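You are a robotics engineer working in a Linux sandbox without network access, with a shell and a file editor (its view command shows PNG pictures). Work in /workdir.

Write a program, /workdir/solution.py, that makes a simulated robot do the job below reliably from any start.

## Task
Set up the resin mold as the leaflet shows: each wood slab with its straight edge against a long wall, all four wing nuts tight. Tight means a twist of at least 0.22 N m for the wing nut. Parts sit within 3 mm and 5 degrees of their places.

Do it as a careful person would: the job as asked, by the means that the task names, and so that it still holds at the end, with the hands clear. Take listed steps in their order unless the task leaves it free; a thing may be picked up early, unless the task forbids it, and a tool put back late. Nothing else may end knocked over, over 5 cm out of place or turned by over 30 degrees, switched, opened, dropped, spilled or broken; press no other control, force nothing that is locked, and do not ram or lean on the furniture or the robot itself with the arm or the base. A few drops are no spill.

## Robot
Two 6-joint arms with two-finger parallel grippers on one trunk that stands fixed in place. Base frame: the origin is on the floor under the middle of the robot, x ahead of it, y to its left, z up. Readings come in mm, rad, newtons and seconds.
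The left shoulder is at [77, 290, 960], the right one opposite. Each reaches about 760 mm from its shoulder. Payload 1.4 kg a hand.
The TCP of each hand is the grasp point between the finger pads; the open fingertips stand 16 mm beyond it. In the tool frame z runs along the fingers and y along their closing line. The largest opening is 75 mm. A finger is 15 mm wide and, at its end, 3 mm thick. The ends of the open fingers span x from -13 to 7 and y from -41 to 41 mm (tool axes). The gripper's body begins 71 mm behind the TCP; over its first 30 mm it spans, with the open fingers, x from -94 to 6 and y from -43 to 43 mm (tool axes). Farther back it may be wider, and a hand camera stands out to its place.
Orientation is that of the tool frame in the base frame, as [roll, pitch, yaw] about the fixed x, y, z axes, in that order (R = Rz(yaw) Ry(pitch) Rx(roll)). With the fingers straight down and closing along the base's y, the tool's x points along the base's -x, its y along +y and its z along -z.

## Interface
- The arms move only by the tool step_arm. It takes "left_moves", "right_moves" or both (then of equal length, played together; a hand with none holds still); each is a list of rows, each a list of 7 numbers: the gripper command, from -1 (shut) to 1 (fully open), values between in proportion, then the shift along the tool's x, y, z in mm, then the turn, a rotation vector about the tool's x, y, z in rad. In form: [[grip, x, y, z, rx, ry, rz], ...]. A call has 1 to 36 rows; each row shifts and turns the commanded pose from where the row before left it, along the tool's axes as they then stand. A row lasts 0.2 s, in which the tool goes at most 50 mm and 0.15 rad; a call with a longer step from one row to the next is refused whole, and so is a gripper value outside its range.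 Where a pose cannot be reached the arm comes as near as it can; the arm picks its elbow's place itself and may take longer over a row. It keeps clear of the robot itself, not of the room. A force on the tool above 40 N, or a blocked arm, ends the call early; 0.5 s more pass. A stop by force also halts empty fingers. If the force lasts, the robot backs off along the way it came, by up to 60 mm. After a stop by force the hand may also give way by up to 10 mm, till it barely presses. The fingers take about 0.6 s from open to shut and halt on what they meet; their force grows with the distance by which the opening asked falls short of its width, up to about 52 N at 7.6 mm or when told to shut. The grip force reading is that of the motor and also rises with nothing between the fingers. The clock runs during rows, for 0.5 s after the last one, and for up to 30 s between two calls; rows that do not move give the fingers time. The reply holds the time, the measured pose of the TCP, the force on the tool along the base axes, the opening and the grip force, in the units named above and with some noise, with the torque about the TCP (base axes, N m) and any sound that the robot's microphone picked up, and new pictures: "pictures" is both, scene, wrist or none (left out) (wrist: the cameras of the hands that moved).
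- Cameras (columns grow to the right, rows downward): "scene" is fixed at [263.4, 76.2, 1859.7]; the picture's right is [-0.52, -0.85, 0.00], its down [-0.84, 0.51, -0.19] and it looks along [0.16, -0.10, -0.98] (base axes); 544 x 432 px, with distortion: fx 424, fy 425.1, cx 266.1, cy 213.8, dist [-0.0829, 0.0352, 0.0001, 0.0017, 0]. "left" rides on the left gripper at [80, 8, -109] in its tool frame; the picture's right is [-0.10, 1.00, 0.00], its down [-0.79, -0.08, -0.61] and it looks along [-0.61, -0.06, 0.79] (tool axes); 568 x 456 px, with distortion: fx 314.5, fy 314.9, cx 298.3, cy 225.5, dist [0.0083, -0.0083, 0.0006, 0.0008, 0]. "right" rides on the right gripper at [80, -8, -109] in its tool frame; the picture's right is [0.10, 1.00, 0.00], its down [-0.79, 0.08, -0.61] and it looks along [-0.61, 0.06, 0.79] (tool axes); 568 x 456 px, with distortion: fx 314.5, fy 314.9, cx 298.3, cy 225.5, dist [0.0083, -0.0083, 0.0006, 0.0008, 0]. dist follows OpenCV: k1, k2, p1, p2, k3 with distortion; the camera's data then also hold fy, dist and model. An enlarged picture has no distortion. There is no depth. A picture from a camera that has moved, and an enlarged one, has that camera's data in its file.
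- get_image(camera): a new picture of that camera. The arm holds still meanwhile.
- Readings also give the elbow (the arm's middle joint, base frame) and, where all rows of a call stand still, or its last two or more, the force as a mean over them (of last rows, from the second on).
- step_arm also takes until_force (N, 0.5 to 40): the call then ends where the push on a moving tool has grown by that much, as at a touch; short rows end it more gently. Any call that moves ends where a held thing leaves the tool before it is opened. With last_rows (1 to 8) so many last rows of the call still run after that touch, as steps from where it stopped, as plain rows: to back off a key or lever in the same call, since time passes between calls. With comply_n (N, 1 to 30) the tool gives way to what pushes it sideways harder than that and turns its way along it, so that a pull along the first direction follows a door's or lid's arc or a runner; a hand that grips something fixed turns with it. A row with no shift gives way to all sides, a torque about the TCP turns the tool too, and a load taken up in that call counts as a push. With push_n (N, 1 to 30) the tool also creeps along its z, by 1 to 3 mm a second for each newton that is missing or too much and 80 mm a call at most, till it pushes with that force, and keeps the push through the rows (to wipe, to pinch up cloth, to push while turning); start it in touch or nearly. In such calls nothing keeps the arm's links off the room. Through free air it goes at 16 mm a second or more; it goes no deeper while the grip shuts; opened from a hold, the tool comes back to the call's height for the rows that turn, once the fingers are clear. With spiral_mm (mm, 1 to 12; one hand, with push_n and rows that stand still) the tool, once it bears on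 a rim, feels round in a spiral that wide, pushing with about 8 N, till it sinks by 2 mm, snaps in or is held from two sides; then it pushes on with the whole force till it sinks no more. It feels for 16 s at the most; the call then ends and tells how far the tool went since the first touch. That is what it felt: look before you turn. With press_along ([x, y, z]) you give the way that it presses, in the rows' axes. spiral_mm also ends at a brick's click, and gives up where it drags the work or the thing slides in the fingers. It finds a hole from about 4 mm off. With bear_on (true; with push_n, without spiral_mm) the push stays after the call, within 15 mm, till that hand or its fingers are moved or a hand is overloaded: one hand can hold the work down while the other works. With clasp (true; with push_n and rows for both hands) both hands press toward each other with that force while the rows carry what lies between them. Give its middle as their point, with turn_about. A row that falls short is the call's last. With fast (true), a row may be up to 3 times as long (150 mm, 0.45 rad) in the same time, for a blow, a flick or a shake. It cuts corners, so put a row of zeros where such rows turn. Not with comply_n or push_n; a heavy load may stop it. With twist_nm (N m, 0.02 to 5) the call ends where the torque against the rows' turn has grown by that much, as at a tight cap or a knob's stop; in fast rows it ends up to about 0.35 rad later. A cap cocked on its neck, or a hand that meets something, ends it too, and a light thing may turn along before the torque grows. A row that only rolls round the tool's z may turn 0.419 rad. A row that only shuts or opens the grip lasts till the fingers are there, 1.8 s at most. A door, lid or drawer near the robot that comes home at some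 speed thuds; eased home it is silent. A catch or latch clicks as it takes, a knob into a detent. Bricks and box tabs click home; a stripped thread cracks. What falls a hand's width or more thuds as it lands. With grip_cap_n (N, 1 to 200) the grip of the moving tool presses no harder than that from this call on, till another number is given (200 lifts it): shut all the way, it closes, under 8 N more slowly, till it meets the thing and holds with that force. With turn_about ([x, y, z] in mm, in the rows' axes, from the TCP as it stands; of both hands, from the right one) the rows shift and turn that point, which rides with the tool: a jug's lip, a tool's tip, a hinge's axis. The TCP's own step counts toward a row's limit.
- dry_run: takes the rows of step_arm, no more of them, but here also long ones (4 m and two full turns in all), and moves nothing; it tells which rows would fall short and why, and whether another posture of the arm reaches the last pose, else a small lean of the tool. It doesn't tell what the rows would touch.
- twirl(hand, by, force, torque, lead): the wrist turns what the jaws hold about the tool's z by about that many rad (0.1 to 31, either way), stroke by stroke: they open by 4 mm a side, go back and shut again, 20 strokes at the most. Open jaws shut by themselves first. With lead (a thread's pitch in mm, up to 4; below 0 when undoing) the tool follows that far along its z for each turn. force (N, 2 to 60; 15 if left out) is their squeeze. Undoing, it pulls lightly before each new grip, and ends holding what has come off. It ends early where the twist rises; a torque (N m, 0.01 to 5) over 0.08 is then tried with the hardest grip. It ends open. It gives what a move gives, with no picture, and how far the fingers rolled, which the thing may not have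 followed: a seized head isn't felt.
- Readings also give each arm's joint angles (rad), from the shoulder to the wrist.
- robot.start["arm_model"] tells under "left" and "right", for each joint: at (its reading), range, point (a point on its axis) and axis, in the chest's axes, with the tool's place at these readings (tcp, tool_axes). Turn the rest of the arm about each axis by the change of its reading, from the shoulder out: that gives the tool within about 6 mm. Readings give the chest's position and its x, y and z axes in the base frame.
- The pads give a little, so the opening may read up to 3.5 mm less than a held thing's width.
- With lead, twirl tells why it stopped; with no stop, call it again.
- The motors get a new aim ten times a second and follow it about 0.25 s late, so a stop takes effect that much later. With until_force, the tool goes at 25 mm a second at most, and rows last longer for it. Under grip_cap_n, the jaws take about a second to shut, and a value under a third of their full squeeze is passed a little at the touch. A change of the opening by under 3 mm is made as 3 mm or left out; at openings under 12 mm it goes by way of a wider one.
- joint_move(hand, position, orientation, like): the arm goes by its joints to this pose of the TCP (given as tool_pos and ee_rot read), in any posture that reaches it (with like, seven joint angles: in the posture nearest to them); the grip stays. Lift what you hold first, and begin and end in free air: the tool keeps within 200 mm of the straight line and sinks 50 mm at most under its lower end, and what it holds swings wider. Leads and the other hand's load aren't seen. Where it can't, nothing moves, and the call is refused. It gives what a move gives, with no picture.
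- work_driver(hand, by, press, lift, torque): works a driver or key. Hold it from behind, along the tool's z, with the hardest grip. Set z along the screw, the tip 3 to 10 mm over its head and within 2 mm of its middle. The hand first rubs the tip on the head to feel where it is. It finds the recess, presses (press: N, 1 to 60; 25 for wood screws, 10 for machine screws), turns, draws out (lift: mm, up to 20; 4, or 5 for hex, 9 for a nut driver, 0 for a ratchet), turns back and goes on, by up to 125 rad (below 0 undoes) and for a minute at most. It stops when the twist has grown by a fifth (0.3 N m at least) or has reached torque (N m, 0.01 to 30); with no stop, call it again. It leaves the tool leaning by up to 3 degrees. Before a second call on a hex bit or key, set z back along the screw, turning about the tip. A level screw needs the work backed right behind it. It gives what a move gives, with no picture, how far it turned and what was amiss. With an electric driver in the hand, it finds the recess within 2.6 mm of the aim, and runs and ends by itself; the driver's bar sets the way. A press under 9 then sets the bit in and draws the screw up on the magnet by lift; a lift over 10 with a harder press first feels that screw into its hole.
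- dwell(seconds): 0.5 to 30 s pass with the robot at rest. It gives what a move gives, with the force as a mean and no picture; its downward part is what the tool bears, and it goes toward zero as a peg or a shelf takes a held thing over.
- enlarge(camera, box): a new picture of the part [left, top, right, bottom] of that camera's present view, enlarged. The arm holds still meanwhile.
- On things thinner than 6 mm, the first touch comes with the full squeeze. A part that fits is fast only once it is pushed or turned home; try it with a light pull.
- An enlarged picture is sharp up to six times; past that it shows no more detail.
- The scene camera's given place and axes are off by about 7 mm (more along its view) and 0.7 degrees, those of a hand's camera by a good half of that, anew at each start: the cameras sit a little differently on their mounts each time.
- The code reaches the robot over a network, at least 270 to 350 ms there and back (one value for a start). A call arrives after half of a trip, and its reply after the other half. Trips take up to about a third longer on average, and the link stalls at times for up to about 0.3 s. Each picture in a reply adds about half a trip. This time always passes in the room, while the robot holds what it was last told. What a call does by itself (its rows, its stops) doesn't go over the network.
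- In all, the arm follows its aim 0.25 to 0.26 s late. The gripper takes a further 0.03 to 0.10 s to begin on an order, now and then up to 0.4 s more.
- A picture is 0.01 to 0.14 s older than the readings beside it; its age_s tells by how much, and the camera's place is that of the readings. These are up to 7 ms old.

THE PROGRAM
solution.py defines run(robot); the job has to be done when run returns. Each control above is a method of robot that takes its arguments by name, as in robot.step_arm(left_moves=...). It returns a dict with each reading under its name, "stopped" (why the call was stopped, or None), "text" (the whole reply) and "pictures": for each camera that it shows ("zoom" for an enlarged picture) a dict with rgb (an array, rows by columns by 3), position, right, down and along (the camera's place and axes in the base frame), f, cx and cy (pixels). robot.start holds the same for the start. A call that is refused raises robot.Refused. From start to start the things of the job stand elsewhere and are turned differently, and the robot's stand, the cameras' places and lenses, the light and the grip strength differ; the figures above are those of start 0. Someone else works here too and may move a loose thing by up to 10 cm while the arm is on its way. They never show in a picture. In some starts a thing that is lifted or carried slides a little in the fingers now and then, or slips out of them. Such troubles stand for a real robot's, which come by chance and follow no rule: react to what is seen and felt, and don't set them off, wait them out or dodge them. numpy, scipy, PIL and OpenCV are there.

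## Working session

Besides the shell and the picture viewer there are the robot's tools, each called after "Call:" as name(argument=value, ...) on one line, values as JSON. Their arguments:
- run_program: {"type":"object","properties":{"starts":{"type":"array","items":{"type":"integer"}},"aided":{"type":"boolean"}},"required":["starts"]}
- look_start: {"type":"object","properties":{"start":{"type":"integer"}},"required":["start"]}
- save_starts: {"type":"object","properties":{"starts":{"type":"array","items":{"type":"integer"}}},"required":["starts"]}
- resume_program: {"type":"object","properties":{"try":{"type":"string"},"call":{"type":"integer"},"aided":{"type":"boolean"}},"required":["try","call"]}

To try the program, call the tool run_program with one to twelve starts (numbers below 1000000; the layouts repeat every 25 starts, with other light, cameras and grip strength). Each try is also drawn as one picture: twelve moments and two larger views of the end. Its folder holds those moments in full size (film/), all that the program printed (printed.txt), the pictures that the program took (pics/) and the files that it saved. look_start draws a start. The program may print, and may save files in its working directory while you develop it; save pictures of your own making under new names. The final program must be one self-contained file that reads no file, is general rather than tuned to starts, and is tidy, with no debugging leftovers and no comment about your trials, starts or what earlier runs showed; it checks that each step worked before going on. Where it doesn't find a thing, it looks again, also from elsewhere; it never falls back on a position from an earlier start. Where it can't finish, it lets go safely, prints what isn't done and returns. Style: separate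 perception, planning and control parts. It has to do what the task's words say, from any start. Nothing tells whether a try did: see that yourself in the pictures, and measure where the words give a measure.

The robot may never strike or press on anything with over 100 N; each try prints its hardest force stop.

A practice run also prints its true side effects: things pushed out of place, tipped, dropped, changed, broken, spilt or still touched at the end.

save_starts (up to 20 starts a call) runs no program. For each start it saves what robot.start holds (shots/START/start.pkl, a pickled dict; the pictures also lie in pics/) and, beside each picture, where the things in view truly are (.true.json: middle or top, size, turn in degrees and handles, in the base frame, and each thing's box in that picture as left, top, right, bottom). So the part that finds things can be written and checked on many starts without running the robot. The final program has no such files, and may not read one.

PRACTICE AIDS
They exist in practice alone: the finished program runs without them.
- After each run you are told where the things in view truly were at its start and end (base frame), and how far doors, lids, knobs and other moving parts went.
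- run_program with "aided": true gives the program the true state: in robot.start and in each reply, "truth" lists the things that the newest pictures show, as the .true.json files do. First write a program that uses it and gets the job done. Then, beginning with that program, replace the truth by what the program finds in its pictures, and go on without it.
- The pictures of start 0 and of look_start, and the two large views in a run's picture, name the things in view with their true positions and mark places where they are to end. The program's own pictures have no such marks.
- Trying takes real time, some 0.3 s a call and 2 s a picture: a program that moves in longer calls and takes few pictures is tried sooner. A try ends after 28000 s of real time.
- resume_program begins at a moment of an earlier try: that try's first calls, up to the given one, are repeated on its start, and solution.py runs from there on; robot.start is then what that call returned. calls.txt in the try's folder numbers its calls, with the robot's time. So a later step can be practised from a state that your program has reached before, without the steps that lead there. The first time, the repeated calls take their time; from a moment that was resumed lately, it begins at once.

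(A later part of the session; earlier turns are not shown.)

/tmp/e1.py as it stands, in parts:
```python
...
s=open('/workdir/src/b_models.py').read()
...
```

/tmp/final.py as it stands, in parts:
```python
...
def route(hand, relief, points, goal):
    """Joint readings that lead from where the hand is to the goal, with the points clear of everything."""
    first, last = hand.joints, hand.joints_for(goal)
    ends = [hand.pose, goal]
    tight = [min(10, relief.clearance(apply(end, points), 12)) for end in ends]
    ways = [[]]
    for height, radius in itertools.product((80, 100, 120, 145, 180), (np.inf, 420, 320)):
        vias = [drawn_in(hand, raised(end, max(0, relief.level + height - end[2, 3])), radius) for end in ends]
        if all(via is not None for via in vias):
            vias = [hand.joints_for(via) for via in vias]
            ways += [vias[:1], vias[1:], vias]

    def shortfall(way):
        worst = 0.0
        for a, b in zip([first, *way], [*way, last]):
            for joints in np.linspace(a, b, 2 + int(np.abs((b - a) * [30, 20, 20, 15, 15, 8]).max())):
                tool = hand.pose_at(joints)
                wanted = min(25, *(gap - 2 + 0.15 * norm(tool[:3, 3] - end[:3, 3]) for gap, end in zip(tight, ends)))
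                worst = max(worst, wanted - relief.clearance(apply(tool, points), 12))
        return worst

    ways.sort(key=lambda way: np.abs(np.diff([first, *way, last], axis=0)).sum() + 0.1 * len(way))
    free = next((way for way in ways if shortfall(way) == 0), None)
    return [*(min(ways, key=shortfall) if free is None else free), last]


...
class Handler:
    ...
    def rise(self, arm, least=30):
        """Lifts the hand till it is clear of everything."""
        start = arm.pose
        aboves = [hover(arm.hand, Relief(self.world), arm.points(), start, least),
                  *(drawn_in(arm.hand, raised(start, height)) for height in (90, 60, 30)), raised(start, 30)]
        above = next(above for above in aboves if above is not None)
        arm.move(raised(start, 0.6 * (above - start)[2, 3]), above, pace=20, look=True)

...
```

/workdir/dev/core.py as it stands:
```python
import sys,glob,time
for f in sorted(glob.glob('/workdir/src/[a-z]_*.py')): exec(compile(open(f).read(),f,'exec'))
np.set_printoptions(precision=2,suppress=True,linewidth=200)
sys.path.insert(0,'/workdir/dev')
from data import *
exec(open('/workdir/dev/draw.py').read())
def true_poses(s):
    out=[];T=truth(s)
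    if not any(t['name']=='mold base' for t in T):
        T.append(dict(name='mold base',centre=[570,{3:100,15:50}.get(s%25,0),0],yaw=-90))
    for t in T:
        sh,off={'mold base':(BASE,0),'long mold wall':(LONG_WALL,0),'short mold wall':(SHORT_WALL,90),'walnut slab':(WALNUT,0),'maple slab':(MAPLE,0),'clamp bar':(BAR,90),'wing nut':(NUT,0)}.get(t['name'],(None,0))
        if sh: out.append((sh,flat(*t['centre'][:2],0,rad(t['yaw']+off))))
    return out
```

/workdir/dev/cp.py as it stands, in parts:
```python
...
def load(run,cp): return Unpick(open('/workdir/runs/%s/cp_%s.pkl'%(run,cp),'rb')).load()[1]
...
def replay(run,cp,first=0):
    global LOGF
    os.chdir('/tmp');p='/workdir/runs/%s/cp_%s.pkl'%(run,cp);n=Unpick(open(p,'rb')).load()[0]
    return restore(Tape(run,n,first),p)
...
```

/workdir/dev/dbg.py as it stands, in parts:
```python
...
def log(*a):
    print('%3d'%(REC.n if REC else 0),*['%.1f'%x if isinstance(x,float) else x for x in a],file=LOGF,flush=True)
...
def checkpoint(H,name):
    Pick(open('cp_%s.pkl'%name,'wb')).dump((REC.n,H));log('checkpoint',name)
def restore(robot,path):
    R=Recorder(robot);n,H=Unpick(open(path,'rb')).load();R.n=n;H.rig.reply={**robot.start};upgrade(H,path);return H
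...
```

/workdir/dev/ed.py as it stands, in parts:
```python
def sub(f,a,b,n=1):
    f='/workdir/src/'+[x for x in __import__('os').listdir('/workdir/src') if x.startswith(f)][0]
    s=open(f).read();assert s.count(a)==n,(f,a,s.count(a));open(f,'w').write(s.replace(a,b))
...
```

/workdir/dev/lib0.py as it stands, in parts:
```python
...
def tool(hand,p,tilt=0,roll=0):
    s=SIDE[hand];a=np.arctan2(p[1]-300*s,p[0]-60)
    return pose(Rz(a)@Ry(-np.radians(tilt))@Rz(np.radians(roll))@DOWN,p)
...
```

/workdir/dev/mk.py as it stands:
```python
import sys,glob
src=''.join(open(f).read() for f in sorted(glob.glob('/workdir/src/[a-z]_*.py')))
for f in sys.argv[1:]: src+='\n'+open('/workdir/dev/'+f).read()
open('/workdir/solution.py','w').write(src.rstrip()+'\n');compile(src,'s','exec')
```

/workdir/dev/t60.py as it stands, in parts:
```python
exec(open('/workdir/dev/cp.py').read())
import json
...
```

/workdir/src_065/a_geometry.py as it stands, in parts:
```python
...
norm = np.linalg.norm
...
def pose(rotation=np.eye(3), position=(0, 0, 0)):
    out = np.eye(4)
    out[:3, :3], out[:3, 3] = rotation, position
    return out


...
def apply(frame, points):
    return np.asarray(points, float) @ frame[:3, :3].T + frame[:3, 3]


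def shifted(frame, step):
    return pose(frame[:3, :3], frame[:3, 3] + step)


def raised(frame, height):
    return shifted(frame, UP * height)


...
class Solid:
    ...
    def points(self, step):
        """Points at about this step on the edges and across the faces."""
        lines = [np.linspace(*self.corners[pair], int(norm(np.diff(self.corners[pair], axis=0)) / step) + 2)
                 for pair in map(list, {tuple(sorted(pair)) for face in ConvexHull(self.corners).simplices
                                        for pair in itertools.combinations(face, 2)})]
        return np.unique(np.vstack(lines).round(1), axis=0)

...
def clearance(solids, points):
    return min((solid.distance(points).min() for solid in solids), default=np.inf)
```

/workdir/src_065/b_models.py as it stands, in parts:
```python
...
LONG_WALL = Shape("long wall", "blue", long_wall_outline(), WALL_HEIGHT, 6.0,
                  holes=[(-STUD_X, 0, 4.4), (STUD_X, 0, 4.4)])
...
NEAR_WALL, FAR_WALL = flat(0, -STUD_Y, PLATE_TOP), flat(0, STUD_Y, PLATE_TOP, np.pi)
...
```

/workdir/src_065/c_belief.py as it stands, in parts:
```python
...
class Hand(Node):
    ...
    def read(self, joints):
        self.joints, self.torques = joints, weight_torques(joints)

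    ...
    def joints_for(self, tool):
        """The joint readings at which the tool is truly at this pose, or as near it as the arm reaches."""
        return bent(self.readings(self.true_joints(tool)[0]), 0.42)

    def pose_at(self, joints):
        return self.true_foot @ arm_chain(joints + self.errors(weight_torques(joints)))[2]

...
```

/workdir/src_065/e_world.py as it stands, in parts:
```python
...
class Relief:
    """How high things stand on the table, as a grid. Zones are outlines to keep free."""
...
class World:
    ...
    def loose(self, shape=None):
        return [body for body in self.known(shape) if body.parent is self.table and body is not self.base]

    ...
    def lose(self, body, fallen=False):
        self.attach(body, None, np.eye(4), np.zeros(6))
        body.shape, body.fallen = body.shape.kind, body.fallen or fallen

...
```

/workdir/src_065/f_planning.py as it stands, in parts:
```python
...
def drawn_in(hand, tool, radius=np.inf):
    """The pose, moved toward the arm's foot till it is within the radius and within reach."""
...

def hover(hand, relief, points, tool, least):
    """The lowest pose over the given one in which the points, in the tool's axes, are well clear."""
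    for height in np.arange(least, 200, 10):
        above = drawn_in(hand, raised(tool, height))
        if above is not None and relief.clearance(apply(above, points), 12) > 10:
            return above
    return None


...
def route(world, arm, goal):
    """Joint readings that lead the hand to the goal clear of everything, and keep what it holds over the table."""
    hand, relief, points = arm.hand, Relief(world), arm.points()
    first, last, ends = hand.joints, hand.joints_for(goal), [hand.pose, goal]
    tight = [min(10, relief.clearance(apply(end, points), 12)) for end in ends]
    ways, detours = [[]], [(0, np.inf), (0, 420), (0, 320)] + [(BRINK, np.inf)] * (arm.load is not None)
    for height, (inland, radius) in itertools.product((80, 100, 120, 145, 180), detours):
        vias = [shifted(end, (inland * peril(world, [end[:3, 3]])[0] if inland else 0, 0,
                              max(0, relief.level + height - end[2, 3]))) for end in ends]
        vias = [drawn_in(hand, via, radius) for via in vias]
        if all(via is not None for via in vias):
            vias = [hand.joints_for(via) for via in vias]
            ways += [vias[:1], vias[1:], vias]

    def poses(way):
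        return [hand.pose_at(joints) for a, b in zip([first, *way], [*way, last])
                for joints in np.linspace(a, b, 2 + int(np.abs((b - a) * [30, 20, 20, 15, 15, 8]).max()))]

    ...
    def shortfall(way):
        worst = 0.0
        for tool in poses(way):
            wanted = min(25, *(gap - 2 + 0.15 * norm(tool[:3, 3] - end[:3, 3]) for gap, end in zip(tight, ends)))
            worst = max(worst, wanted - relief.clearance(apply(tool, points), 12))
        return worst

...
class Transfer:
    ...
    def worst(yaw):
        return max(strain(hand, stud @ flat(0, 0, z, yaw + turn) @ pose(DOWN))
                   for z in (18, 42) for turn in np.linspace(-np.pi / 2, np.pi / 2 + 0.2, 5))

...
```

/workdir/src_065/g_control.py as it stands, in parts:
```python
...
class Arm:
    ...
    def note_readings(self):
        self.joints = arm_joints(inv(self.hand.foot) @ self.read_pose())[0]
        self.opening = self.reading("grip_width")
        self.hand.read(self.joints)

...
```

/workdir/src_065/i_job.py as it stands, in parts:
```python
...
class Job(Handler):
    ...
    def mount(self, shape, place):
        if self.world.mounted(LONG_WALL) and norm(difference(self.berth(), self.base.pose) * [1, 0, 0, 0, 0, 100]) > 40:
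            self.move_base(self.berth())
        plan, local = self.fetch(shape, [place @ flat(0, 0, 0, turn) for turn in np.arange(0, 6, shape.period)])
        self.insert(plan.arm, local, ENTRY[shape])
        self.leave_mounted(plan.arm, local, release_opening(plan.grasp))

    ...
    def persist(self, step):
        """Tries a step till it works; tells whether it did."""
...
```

```bash
cd /workdir && grep -v "try \|found\|work\|line" runs/066_start190/log.txt | head -70; sed -n 150,330p src/f_planning.py
```

```text
  0 checkpoint 00
  0 STEP 0
  8 survey lost ['short wall', 'walnut slab']
  9    look l 622 0.99 
 10    look l 642 0.99 
 11    look l 680 0.92 sho 85 0.34
 12    look l 426 0.80 sho 135 0.38
 13    look l 635 0.98 
 15    look r 607 0.93 sho 87 0.58
 16    look r 697 0.98 
 17    look r 582 0.97 
 18    look r 532 0.97 
 19    look r 777 0.89 sho 149 0.53
 20 checkpoint 01
 20 STEP 1
 20 plan long wall left True 0.7 [556.6 307.8] [493.4  50.8]
 21    look l 906 1.00 
 23   over [-1.1  0.1  1.9 -0.2  0.4 -0.2]
 24   lower [ 0.8 -0.3 -0.  -0.  -0.2 -0. ]
 25   shut 21.5 21.6 [  0. -20.   0.]
 26    look l 887 0.99 
 26   held [-0.5 -0.  -0.2 -0.  -0.1 -0. ]
 27    look l 544 0.92 sho 47 0.56
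 28    look l 484 0.96 
 29    look l 508 0.93 sho 33 0.69
 31   home [ 0.6 -0.3  0.2 -0.   0.2 -0.2]
 34    look l 613 0.84 sho 103 0.69
 34   mounted long wall [ 0.   0.5  0.  -0.   0.   0.1] 189.4 1.0 0.0
 40 survey lost []
 40 checkpoint 02
 40 STEP 2
 40 plan short wall right False 2.5 [376.1 -87.8] [ 408. -190.]
 41    look r 635 0.95 
 43   over [ 1.3  0.2  2.1  0.2 -0.  -0.1]
 44   lower [ 0.2  1.  -1.4 -0.2  0.3  0.1]
 45   shut 11.3 12.0 [0. 0. 0.]
 46    look r 479 0.97 
 46   held [-0.4 -0.   1.   0.   0.4  0.2]
 47    look r 450 1.00 
 49   down [-1.3  0.8 -0.1 -0.2  0.3  0.1]
 52    look r 504 0.97 
 52 plan short wall left False 2.5 [400.2 163.8] [430. 285.]
 54    look l 597 0.93 
 55   over [-1.2  0.3  0.5 -0.1 -0.  -0. ]
 56   lower [ 1.1  0.3  1.4 -0.1 -0.2  0.1]
 57   shut 11.0 12.0 [0. 0. 0.]
 58    look l 490 0.96 
 58   held [-0.5 -0.  -1.6  0.  -0.2 -0.1]
 59    look l 602 0.97 
 61   down [ 1.3 -0.1  1.8 -0.1 -0.1  0. ]
 64    look l 625 0.87 sho 192 0.63
 65    look l 517 0.88 
 67   over [-0.4  0.2 -2.9 -0.2  0.4  0. ]
 68   lower [ 0.2 -0.4  1.5 -0.  -0.   0.1]
 69   tow [-149.4   -1.1] 3.5 [-1.5  0.  -0.   0.6]
 70   tow [-107.1    0.3] 5.6 [-1.5  0.7  3.6  0.1]
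 71   tow [-61.8   1.3] 7.4 [-1.3  1.1  3.9 -0.7]
 72   tow [-13.2   3. ] 8.8 [-0.7  1.1  2.6 -0.7]
 73   tow [ 4.9 -0.2] 8.2 [-0.4 -0.  -0.9 -0.7]
 76    look l 511 0.84 mol 184 0.58
 76   towed [-1.9 -1.6  1.8 -0.  -0.   0.5]
 76 plan long wall left False 3.6 [561.6 245.3] [430. 235.]
 77    look l 487 0.95 sho 25 0.00
 78   over [-0.3  1.2 -0.4  0.2  0.6  0.1]
 79   lower [ 2.3  0.6  1.5 -0.1 -0.6  0.1]
 80   shut 21.5 21.6 [  0. -20.   0.]
 81    look l 495 0.84 sho 75 0.00
 81   held [-1.5  0.  -2.5  0.1  0.1  0. ]
 82    look l 840 0.91 lon 26 0.53
 84   down [-1.7  0.7  0.8  0.   0.2  0.3]
        return strain(hand, frame @ self.tool)

    def misses_feet(self):
        openings = (round(self.width), round(self.opening))
        return all(clearance(self.shape.extras, apply(self.tool, hand_points(opening))) > 4 for opening in openings)

    def fits(self, relief, frame, opening):
        return relief.clearance(apply(frame @ self.tool, hand_points(round(opening))), 2) > 1


@functools.cache
def grasps(shape):
    """The ways to hold a shape, the best first."""
    if shape.kind is NUT:
        leans = [*((lean, 0) for lean in (-22, 0, 15, 30, 40, 47, 53)), (55, 4), (56, 8), (57, 12), (58, 16)]
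        ways = [(0 if shape is NUT else 2.5 * np.cos(2 * turn) - 1.5, turn, rad(lean), short)
                for turn in rad(np.arange(0, 360, 15)) for lean, short in leans]
    else:
        offsets = [offset for offset in range(-60, 61, 10) if abs(offset) < shape.length / 3]
        ends = [side * (shape.length / 2 - inset) for side in (-1, 1) for inset in (12, 35)]
        ways = [*itertools.product(offsets, (0, np.pi), rad([-22, -11, 0, 10, 20, 28, 35, 43])),
                *itertools.product(ends, (0, np.pi), rad([0, 20, 35])),
                *itertools.product(offsets[::2], (0, np.pi), rad([0, 20, 35]), [0], [5])]
    options = sorted((Grasp(shape, *way) for way in ways), key=lambda grasp: grasp.cost)
    return [grasp for grasp in options if shape.kind is not BAR or grasp.misses_feet()]


def holds(arms, relief, frame, candidates, opening=None):
    """The cost of each pair of an arm and a grasp that works on a part at this pose."""
    out = {}
    for grasp in candidates:
        costs = {(arm, grasp): grasp.cost / 2 + grasp.strain(arm.hand, frame) for arm in arms}
        if min(costs.values()) < np.inf and grasp.fits(relief, frame, opening(grasp) if opening else grasp.opening):
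            out.update((hold, cost) for hold, cost in costs.items() if cost < np.inf)
    return out


def free_places(world, relief, shape):
    """Places on the table, near the robot, where a part has room all round; its ends may overhang."""
    out, near, margin = [], world.outline[:, 0].min(), 30 if shape.kind is NUT else 10
    middle = at_height(rectangle(shape.length / 2, shape.width), 0)
    for x, y in itertools.product(np.arange(max(near + 28, 270), 580, 22), np.arange(-540, 700, 25)):
        for yaw in np.arange(0, shape.period - 0.1, np.pi / 8):
            place = flat(x, y, world.level, yaw)
            if (relief.clearance(apply(place, shape.underside), margin) > -1
                    and world.on_table(apply(place, middle)).min() > 14):
                out.append(place)
    return out


def best_few(costs, count):
    """The cheapest holds of each arm and each way round, with their costs."""
    groups = {}
    for arm, grasp in sorted(costs, key=costs.get):
        groups.setdefault((arm, grasp.tool[1, 1] > 0), []).append((arm, grasp))
    kept = [hold for group in groups.values() for hold in group[:count]]
    return {hold: costs[hold] for hold in sorted(kept, key=costs.get)}


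class Transfer:
    """One carry of a part: by which arm, in which grasp and to which pose; final unless to a stop on the way."""

    def __init__(self, cost, body, hold, place, final):
        self.cost, self.body, (self.arm, self.grasp), self.place, self.final = cost, body, hold, place, final


def release_opening(grasp):
    return grasp.opening if grasp.shape.kind is NUT else grasp.width + 6


def plan_stop(world, body, places, firsts, seconds, best):
    """A carry in one of the first holds to a place from which one of the second goes on, if that beats the best."""
    def first_fit(costs, place):
        for (arm, grasp), cost in costs.items():
            cost += grasp.cost / 2 + grasp.strain(arm.hand, place)
            if cost < np.inf and grasp.fits(relief, place, grasp.opening):
                return cost, (arm, grasp)
        return np.inf, None

    relief, spots = Relief(world, [body]), np.reshape([place[:2, 3] for place in places], (-1, 2))
    tolls = 2 + norm(spots - body.pose[:2, 3], axis=1) / 250 + 3 * peril(world, spots) ** 2
    for toll, place in sorted(zip(tolls, places), key=lambda entry: entry[0]):
        if best and toll + min(firsts.values()) + min(seconds.values(), default=0) > best.cost:
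            break
        onward = first_fit(seconds, place)[0] if seconds else 0
        cost, hold = first_fit(firsts, place) if onward < np.inf else (np.inf, None)
        if toll + cost + onward < (best.cost if best else np.inf):
            best = Transfer(toll + cost + onward, body, hold, place, False)
    return best


def plan_transfer(world, arms, body, goals, zones=(), last_arms=None):
    """The next carry that brings a part toward one of the goals, or just out of the zones; None if there is none."""
    shape, others = body.shape, Relief(world, [body])
    starts = holds(arms, Relief(world), body.pose, grasps(shape))
    exact = [grasp for grasp in grasps(shape) if grasp.exact]
    ends, goal_of = {}, {}
    for goal in goals:
        for (arm, grasp), cost in holds(last_arms or arms, others, goal, exact, release_opening).items():
            cost += grasp.strain(arm.hand, raised(goal, 55)) / 2
            if cost < ends.get((arm, grasp), np.inf):
                ends[arm, grasp], goal_of[arm, grasp] = cost, goal
    plans = [Transfer(starts[hold] + ends[hold], body, hold, goal_of[hold], True) for hold in ends if hold in starts]
    best = min(plans, key=lambda plan: plan.cost, default=None)
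    if not starts or (goals and not ends) or (best and best.cost < 4):
        return best
    places = free_places(world, Relief(world, [body], zones), shape)
    places = [place for place in places if apart(place, body.pose) > 20]
    best = (plan_stop(world, body, places, best_few(starts, 8), best_few(ends, 8), best)
            or plan_stop(world, body, places, best_few(starts, 60), best_few(ends, 60), None))
    if best is None:
        # Two stops are needed: the first one only has to be well away from here.
        places = [place for place in places if apart(place, body.pose) > 120]
        best = plan_stop(world, body, places, best_few(starts, 60), {}, None)
        if best:
            best.cost += 20
    return best


def tipped_up(world, nut, zones):
    """Poses on the free table in which a lying nut is tipped up so far that it drops onto its underside.

    One that leans back on its wings is too far from that for the wrist: it is laid on its side first.
    """
    tipped = pose(rot_y(-(nut.shape.dip or rad(68))) @ rot_x(-BANK * nut.shape.roll))
    tipped = raised(tipped, -min(apply(tipped, solid.corners)[:, 2].min() for solid in nut.shape.extras))
    places = free_places(world, Relief(world, [nut], zones), nut.shape)[::7]
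    return [place @ tipped for place in sorted(places, key=lambda place: norm((place - nut.pose)[:2, 3]))]


def meeting_poses(world, giver, shape):
    """Poses of a lying long part, in the air between the arms, with the side to come up toward the other arm."""
    side = SIDE[giver.name]
    meeting = pose(rot_x(-side * np.pi / 4) @ rot_z(np.pi * (side > 0)), (380, 0, world.level + 130))
    return [meeting @ flat(0, 0, 0, turn) for turn in np.arange(0, 6, shape.period)]


def plan_handover(giver, taker):
    """The grasp in which the taker best takes the giver's lying part by its other two sides."""
    frame, shape, options = giver.load.upright_pose, giver.load.shape.righted, []
    for grasp in grasps(shape):
        tool, points = frame @ grasp.tool, apply(grasp.tool, hand_points(round(grasp.opening)))
        if clearance(hand_solids(round(giver.opening + 10)), apply(inv(giver.pose) @ frame, points)) > 9:
            options.append((grasp.cost + strain(taker.hand, tool) + strain(taker.hand, slid(tool, z=-70)), grasp))
    return cheapest(options)


def plan_rake(world, arms, body):
    """For a long part out of reach: an arm, and the poses between which its open fingers pull the part nearer."""
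    relief, others, options = Relief(world), Relief(world, [body]), []
    offsets, leans = np.linspace(-0.4, 0.4, 9), rad([15, 25, 35, 42, 48])
    for arm, side, offset, lean in itertools.product(arms, (-1, 1), offsets, leans):
        rotation = rot_z(side * np.pi / 2) @ rot_y(-lean) @ DOWN
        tip = (offset * body.shape.length, side * (body.shape.width / 2 + 7 + body.shape.height * np.tan(lean)), 4)
        start = body.pose @ pose(rotation, tip - rotation @ [6, 0, FINGERTIP])
        way = -side * body.pose[:3, 1]
        outward = (start[:3, 3] - arm.hand.foot[:3, 3]) * [1, 1, 0]
        gain, cost = -way @ outward / norm(outward), strain(arm.hand, start) + 8 * offset ** 2 + lean
        if gain < 0.2 or cost == np.inf or relief.clearance(apply(start, hand_points(50)), 2) < 1:
            continue
        for length in (130, 100, 70, 45):
            end, frame = shifted(start, way * length), shifted(body.pose, way * (length - 25))
            if (strain(arm.hand, end) < np.inf and others.clearance(apply(end, hand_points(50)), 2) > 1
                    and world.on_table([frame[:3, 3]])[0] > 50):
                crowded = others.clearance(apply(frame, body.shape.sole), 2) < -1
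                options.append((cost - gain * length / 25 + 3 * crowded, (arm, start, end)))
    return cheapest(options)


def plan_nudge(world, arms, slab, x):
    """An arm, and the poses between which its shut fingers push a slab toward its wall at this x of the slab."""
    relief, options = Relief(world), []
    for arm, turn, lean, room in itertools.product(arms, (0, np.pi), rad([-22, -11, 0, 10, 20, 28, 35]), (12, 9)):
        rotation = rot_z(turn) @ rot_y(-lean) @ DOWN
        tips = box((-7, 6), [0], [FINGERTIP]) @ rotation.T
        edge = slab.shape.sides(x)[1]
        local = pose(rotation, (x - 10 * rotation[0, 2], edge + room, 4 - tips[:, 2].min()))
        start, end = slab.pose @ local, world.base.pose @ SLAB_PLACES[slab.shape] @ shifted(local, [0, 3 - room, 0])
        cost = strain(arm.hand, start) + strain(arm.hand, end) + (lean / rad(25)) ** 2 - room / 10 + 0.5 * arm.parked
        if cost < np.inf and relief.clearance(apply(start, hand_points(0)), 2) > 1:
            options.append((cost, (arm, start, end)))
```

```bash
cd /workdir && cat > dev/x19.py <<'E'
def run(robot):
    J=restore(robot,'/workdir/runs/066_start190/cp_01.pkl');W=J.world
    for a in J.arms: a.note_readings()
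    J.arms[0].order=J.arms[0].opening
    W.lose(max(W.loose(LONG_WALL),key=lambda b:b.pose[1,3]),fallen=True)
    steps=list(J.steps())
    for i in range(1,2):
        J.done=i;checkpoint(J,'%02d'%i);log('STEP',i)
        if not J.persist(steps[i][1]): print('failed',i,J.trouble);break
E
python dev/mk.py dbg.py x19.py
```

```text
(no output)
```

Call:
resume_program(try="065_start190", call=45, aided=false)

```text
start 190: the program ran to its end; ended at 292 s after 46 calls; force stops 0; side effects: none; picture: runs/067_start190/film.png
truly, at the start (base frame, mm): long mold wall middle [555.0, 245.0, 753.0], turned -1.0 degrees; short mold wall middle [379.0, 129.0, 753.0], turned 151.0 degrees; walnut slab middle [562.0, -168.0, 749.0], turned -2.0 degrees; clamp bar middle [526.0, 381.0, 749.0], turned 83.0 degrees; long mold wall middle [550.0, 308.0, 753.0], turned 0.0 degrees; short mold wall middle [371.0, -89.0, 753.0], turned -164.0 degrees; maple slab middle [552.0, -251.0, 749.0], turned 1.0 degrees; clamp bar middle [664.0, 495.0, 749.0], turned -102.0 degrees; wing nut middle [381.0, -411.0, 750.0], turned -91.0 degrees; wing nut middle [404.0, -331.0, 750.0], turned -75.0 degrees; wing nut middle [545.0, -332.0, 750.0], turned 171.0 degrees; wing nut middle [565.0, -439.0, 750.0], turned -55.0 degrees; mold base middle [570.0, 50.0, 772.0], turned -90.0 degrees
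truly, at the end (base frame, mm): long mold wall middle [489.0, 51.0, 768.0], turned -90.0 degrees; short mold wall middle [379.0, 129.0, 753.0], turned 151.0 degrees; walnut slab middle [562.0, -168.0, 749.0], turned -2.0 degrees; clamp bar middle [526.0, 381.0, 749.0], turned 83.0 degrees; long mold wall middle [419.0, 282.0, 753.0], turned -157.0 degrees; short mold wall middle [371.0, -89.0, 753.0], turned -164.0 degrees; maple slab middle [552.0, -251.0, 749.0], turned 1.0 degrees; clamp bar middle [664.0, 495.0, 749.0], turned -102.0 degrees; wing nut middle [381.0, -411.0, 750.0], turned -91.0 degrees; wing nut middle [404.0, -331.0, 750.0], turned -75.0 degrees; wing nut middle [545.0, -332.0, 750.0], turned 171.0 degrees; wing nut middle [565.0, -439.0, 750.0], turned -55.0 degrees
```

```bash
cd /workdir && cp dev/final_065.py solution.py; grep -v "try " runs/067_start190/log.txt | head -70; sed -n 1,20p runs/067_start190/calls.txt
```

```text
 20 checkpoint 01
 20 STEP 1
 25    found long wall True 1.00 [532.3  66.   14.9   0.1  -0.3  80.4] False
 25 survey lost []
 25 plan long wall left False 4.2 [532.2  66. ] [430. 285.]
 26    look l 681 0.89 sho 147 0.56
 29   over [ 1.3 -0.8  4.5 -0.1 -0.3  0. ]
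 30   lower [ 0.7 -0.1 -0.4 -0.   0.2  0. ]
 31   shut 21.5 21.6 [ 0. 11.  0.]
 32    look l 660 0.79 lon 12 0.13 sho 172 0.47
 32   held [ 2.1 -0.  -3.6  0.1  1.2 -0.1]
 33    look l 672 0.75 sho 205 0.25
 35   down [-2.9 -1.6  2.1 -0.6  0.4 -0.1]
 38    look l 777 0.77 sho 228 0.20
 38   MISSING ['short wall']
 44 survey lost ['short wall']
 44 plan long wall left True 0.8 [562.  245.1] [494.3  50.7]
 45    look l 663 0.98 
 47   over [-0.2  0.   0.6 -0.   0.1  0.1]
 48   lower [-0.6  0.3 -1.2 -0.2 -0.2  0.1]
 49   shut 21.5 21.6 [  0. -20.   0.]
 50    look l 661 0.98 
 50   held [ 2.   0.1 -0.5  0.1  0.3  0.1]
 51    look l 517 0.96 
 52    look l 494 0.93 
 52   line [ 0.3  1.7  0.3  0.7  0.1 -0. ]
 53    look l 480 0.93 
 53   line [-0.4 -1.9 -0.9 -0.3  0.3 -0. ]
 54    look l 492 0.93 
 54   line [ 0.7  1.2 -0.6  0.2 -0.2 -0.1]
 55    look l 490 0.94 
 55   line [-0.4 -0.2  1.3 -0.2  0.1  0. ]
 56   work [ -2.6  -1.8 -13.7  -0.5   0.7  -0. ]
 57   home [-1.1 -2.3  0.7 -0.1  0.4  0. ]
 60    look l 591 0.84 mol 204 0.68
 60   mounted long wall [-0.   0.2  0.  -0.   0.   0.3] 193.0 1.0 0.0
 66 survey lost ['short wall']
1 3.1 s step_arm
2 5.8 s step_arm
3 6.2 s get_image
4 6.9 s get_image
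5 7.5 s enlarge
6 8.2 s enlarge
7 8.7 s enlarge
8 9.3 s enlarge
9 38.4 s step_arm
10 46.8 s step_arm
11 55.5 s step_arm
12 63.0 s step_arm
13 66.9 s step_arm
14 72.0 s step_arm
15 76.9 s step_arm
16 84.8 s step_arm
17 92.4 s step_arm
18 97.7 s step_arm
19 102.0 s step_arm
20 107.8 s step_arm
```

```bash
cd /workdir && cat > dev/t61.py <<'E'
exec(open('/workdir/dev/cp.py').read())
run='067_start190'
J=replay(run,'01',20);W=J.world
class Stop(BaseException): pass
old=route
def spy(world,arm,goal):
    if arm.load is not None: raise Stop(goal)
    return old(world,arm,goal)
route=spy
try: J.mount(LONG_WALL,NEAR_WALL)
except Stop as s: goal=s.args[0]
route=old;os.chdir('/workdir')
arm=J.arms[0];rel=Relief(W);j0=arm.joints.copy();T0=arm.pose.copy()
print('start',T0[:3,3],'goal',goal[:3,3],'wall',arm.load.pose[:3,3],rel.clearance(apply(T0,arm.points()),12))
for dz in (0,-10,-20,-30):
  for dx in (4,2,0,-2,-4,-6):
    arm.joints=arm.hand.joints_for(shifted(T0,(dx,0,dz)));arm.hand.read(arm.joints)
    t=time.time();way=route(W,arm,goal);t=time.time()-t
    P=[arm.hand.pose_at(j) for a,b in zip([arm.joints,*way],way) for j in np.linspace(a,b,40)]
    print(dz,dx,'tight %.0f'%rel.clearance(apply(arm.pose,arm.points()),12),len(way),'top %.0f'%max(p[2,3] for p in P),'worst(0) %.0f'%min(rel.clearance(apply(p,arm.points()),0) for p in P),'%.1fs'%t)
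E
python dev/t61.py
```

```text
start [540.3  77.4 837.6] goal [441.6 289.8 778.3] wall [538.4  64.8 818.3] 62.392706258367525
0 4 tight 62 2 top 885 worst(0) 17 0.5s
0 2 tight 62 2 top 885 worst(0) 18 0.4s
0 0 tight 62 2 top 885 worst(0) 18 0.4s
0 -2 tight 62 2 top 885 worst(0) 17 0.4s
0 -4 tight 15 2 top 885 worst(0) 17 0.6s
0 -6 tight 15 2 top 885 worst(0) 17 0.7s
-10 4 tight 52 3 top 860 worst(0) 19 0.8s
-10 2 tight 52 3 top 860 worst(0) 19 0.8s
-10 0 tight 52 3 top 860 worst(0) 19 0.8s
-10 -2 tight 52 3 top 885 worst(0) 19 0.8s
-10 -4 tight 5 2 top 885 worst(0) 8 0.7s
-10 -6 tight 5 2 top 885 worst(0) 7 0.7s
-20 4 tight 42 3 top 860 worst(0) 19 0.8s
-20 2 tight 42 3 top 885 worst(0) 19 0.8s
-20 0 tight 42 3 top 860 worst(0) 19 0.7s
-20 -2 tight 42 3 top 885 worst(0) 19 0.7s
-20 -4 tight -5 2 top 885 worst(0) -2 0.4s
-20 -6 tight -5 3 top 840 worst(0) 12 0.3s
-30 4 tight 32 3 top 860 worst(0) 19 0.4s
-30 2 tight 32 3 top 885 worst(0) 19 0.4s
-30 0 tight 32 3 top 885 worst(0) 19 0.5s
-30 -2 tight 32 3 top 860 worst(0) 19 0.5s
-30 -4 tight -15 2 top 860 worst(0) -13 0.4s
-30 -6 tight -15 2 top 860 worst(0) -13 0.4s
```

```bash
cd /workdir && cat dev/ed.py && cat > /tmp/e1.py <<'E'
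exec(open('/workdir/dev/ed.py').read())
sub('f_planning','''def hover(hand, relief, points, tool, least):
    """The lowest pose over the given one in which the points, in the tool's axes, are well clear."""
    for height in np.arange(least, 200, 10):
        above = drawn_in(hand, raised(tool, height))
        if above is not None and relief.clearance(apply(above, points), 12) > 10:''','''def hover(hand, relief, points, tool, least, margin=12):
    """The lowest pose over the given one in which the points, in the tool's axes, are well clear."""
    for height in np.arange(least, 200, 10):
        above = drawn_in(hand, raised(tool, height))
        if above is not None and relief.clearance(apply(above, points), margin) > 10:''')
sub('f_planning','''    tight = [min(10, relief.clearance(apply(end, points), 12)) for end in ends]
''','''    tight = {margin: [min(10, relief.clearance(apply(end, points), margin)) for end in ends] for margin in (4, 12)}
''')
sub('f_planning','''        for tool in poses(way):
            wanted = min(25, *(gap - 2 + 0.15 * norm(tool[:3, 3] - end[:3, 3]) for gap, end in zip(tight, ends)))
            worst = max(worst, wanted - relief.clearance(apply(tool, points), 12))
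''','''        for tool, (margin, gaps) in itertools.product(poses(way), tight.items()):
            wanted = min(25, *(gap - 2 + 0.15 * norm(tool[:3, 3] - end[:3, 3]) for gap, end in zip(gaps, ends)))
            worst = max(worst, (wanted - relief.clearance(apply(tool, points), margin)) / margin)
''')
E
python /tmp/e1.py && python dev/t61.py
```

```text
def sub(f,a,b,n=1):
    f='/workdir/src/'+[x for x in __import__('os').listdir('/workdir/src') if x.startswith(f)][0]
    s=open(f).read();assert s.count(a)==n,(f,a,s.count(a));open(f,'w').write(s.replace(a,b))
def between(f,a,b,new):
    f='/workdir/src/'+[x for x in __import__('os').listdir('/workdir/src') if x.startswith(f)][0]
    s=open(f).read();assert s.count(a)==1,(f,a,s.count(a));i=s.index(a);j=s.index(b,i+1) if b else len(s);open(f,'w').write(s[:i]+new+s[j:])
start [540.3  77.4 837.6] goal [441.6 289.8 778.3] wall [538.4  64.8 818.3] 62.392706258367525
0 4 tight 62 2 top 885 worst(0) 17 0.7s
0 2 tight 62 2 top 885 worst(0) 18 0.4s
0 0 tight 62 2 top 885 worst(0) 18 0.4s
0 -2 tight 62 2 top 885 worst(0) 17 0.4s
0 -4 tight 15 2 top 885 worst(0) 17 0.5s
0 -6 tight 15 2 top 885 worst(0) 17 0.6s
-10 4 tight 52 3 top 860 worst(0) 19 0.6s
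-10 2 tight 52 3 top 860 worst(0) 19 0.5s
-10 0 tight 52 3 top 860 worst(0) 19 0.4s
-10 -2 tight 52 3 top 885 worst(0) 19 0.4s
-10 -4 tight 5 3 top 885 worst(0) 19 0.4s
-10 -6 tight 5 3 top 885 worst(0) 19 0.5s
-20 4 tight 42 3 top 860 worst(0) 19 0.4s
-20 2 tight 42 3 top 885 worst(0) 19 0.4s
-20 0 tight 42 3 top 860 worst(0) 19 0.4s
-20 -2 tight 42 3 top 885 worst(0) 19 0.4s
-20 -4 tight -5 3 top 885 worst(0) 19 0.4s
-20 -6 tight -5 3 top 885 worst(0) 19 0.4s
-30 4 tight 32 3 top 860 worst(0) 19 0.4s
-30 2 tight 32 3 top 885 worst(0) 19 0.4s
-30 0 tight 32 3 top 885 worst(0) 19 0.4s
-30 -2 tight 32 3 top 860 worst(0) 19 0.4s
-30 -4 tight -15 3 top 885 worst(0) 19 0.5s
-30 -6 tight -15 3 top 885 worst(0) 19 0.4s
```

```bash
cd /workdir && cat > /tmp/e2.py <<'E'
exec(open('/workdir/dev/ed.py').read())
sub('h_handling','''        """Lifts the hand till it is clear of everything."""
        start = arm.pose
        aboves = [hover(arm.hand, Relief(self.world), arm.points(), start, least),
''','''        """Lifts the hand till it is clear of everything, and a load also of what stands beside it."""
        start, relief, margins = arm.pose, Relief(self.world), (24, 12) if arm.load else (12,)
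        aboves = [*(hover(arm.hand, relief, arm.points(), start, least, margin) for margin in margins),
''')
sub('f_planning','''    return [*(min(ways, key=shortfall) if free is None else free), last]''','''    if free is None: log('  ALERT route', min(map(shortfall, ways)), tight, arm.load and arm.load.shape.name, hand.pose[:3, 3], goal[:3, 3])
    return [*(min(ways, key=shortfall) if free is None else free), last]''')
sub('f_planning','''    """Joint readings that lead the hand to the goal clear of everything, and keep what it holds over the table."""
''','''    """Joint readings that lead the hand to the goal clear of everything, and keep what it holds over the table.

    Near an end that is itself close to something, the way may be as close, by each of two sideways margins.
    """
''')
E
python /tmp/e2.py && python dev/final.py && python dev/mk.py dbg.py full.py && cat dev/full.py dev/sum.sh
```

```text
long 1555 140 if free is None: log('  ALERT route', min(map(shortfall, way
unused run
unused local edges _eye
unused top set()
undefined {'log'}
2796 lines
def run(robot):
    try: Job(Recorder(robot)).work()
    except SystemExit: pass
#!/bin/bash
# sum.sh RUN...: the unusual lines of the logs
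for r in "$@"; do echo "== $r"; grep -E "MISHAP|MISSING|text:|raked|survey|Trace|ALERT" /workdir/runs/$r/log.txt | grep -v -E "torque grew|text: stopped" | cut -c1-130
awk '/ work /{w++} / home /{h++} / line /{l++} / plan /{p++} / stroke /{s++} END{print "work",w,"home",h,"line",l,"plans",p,"strokes",s}' /workdir/runs/$r/log.txt; done
```

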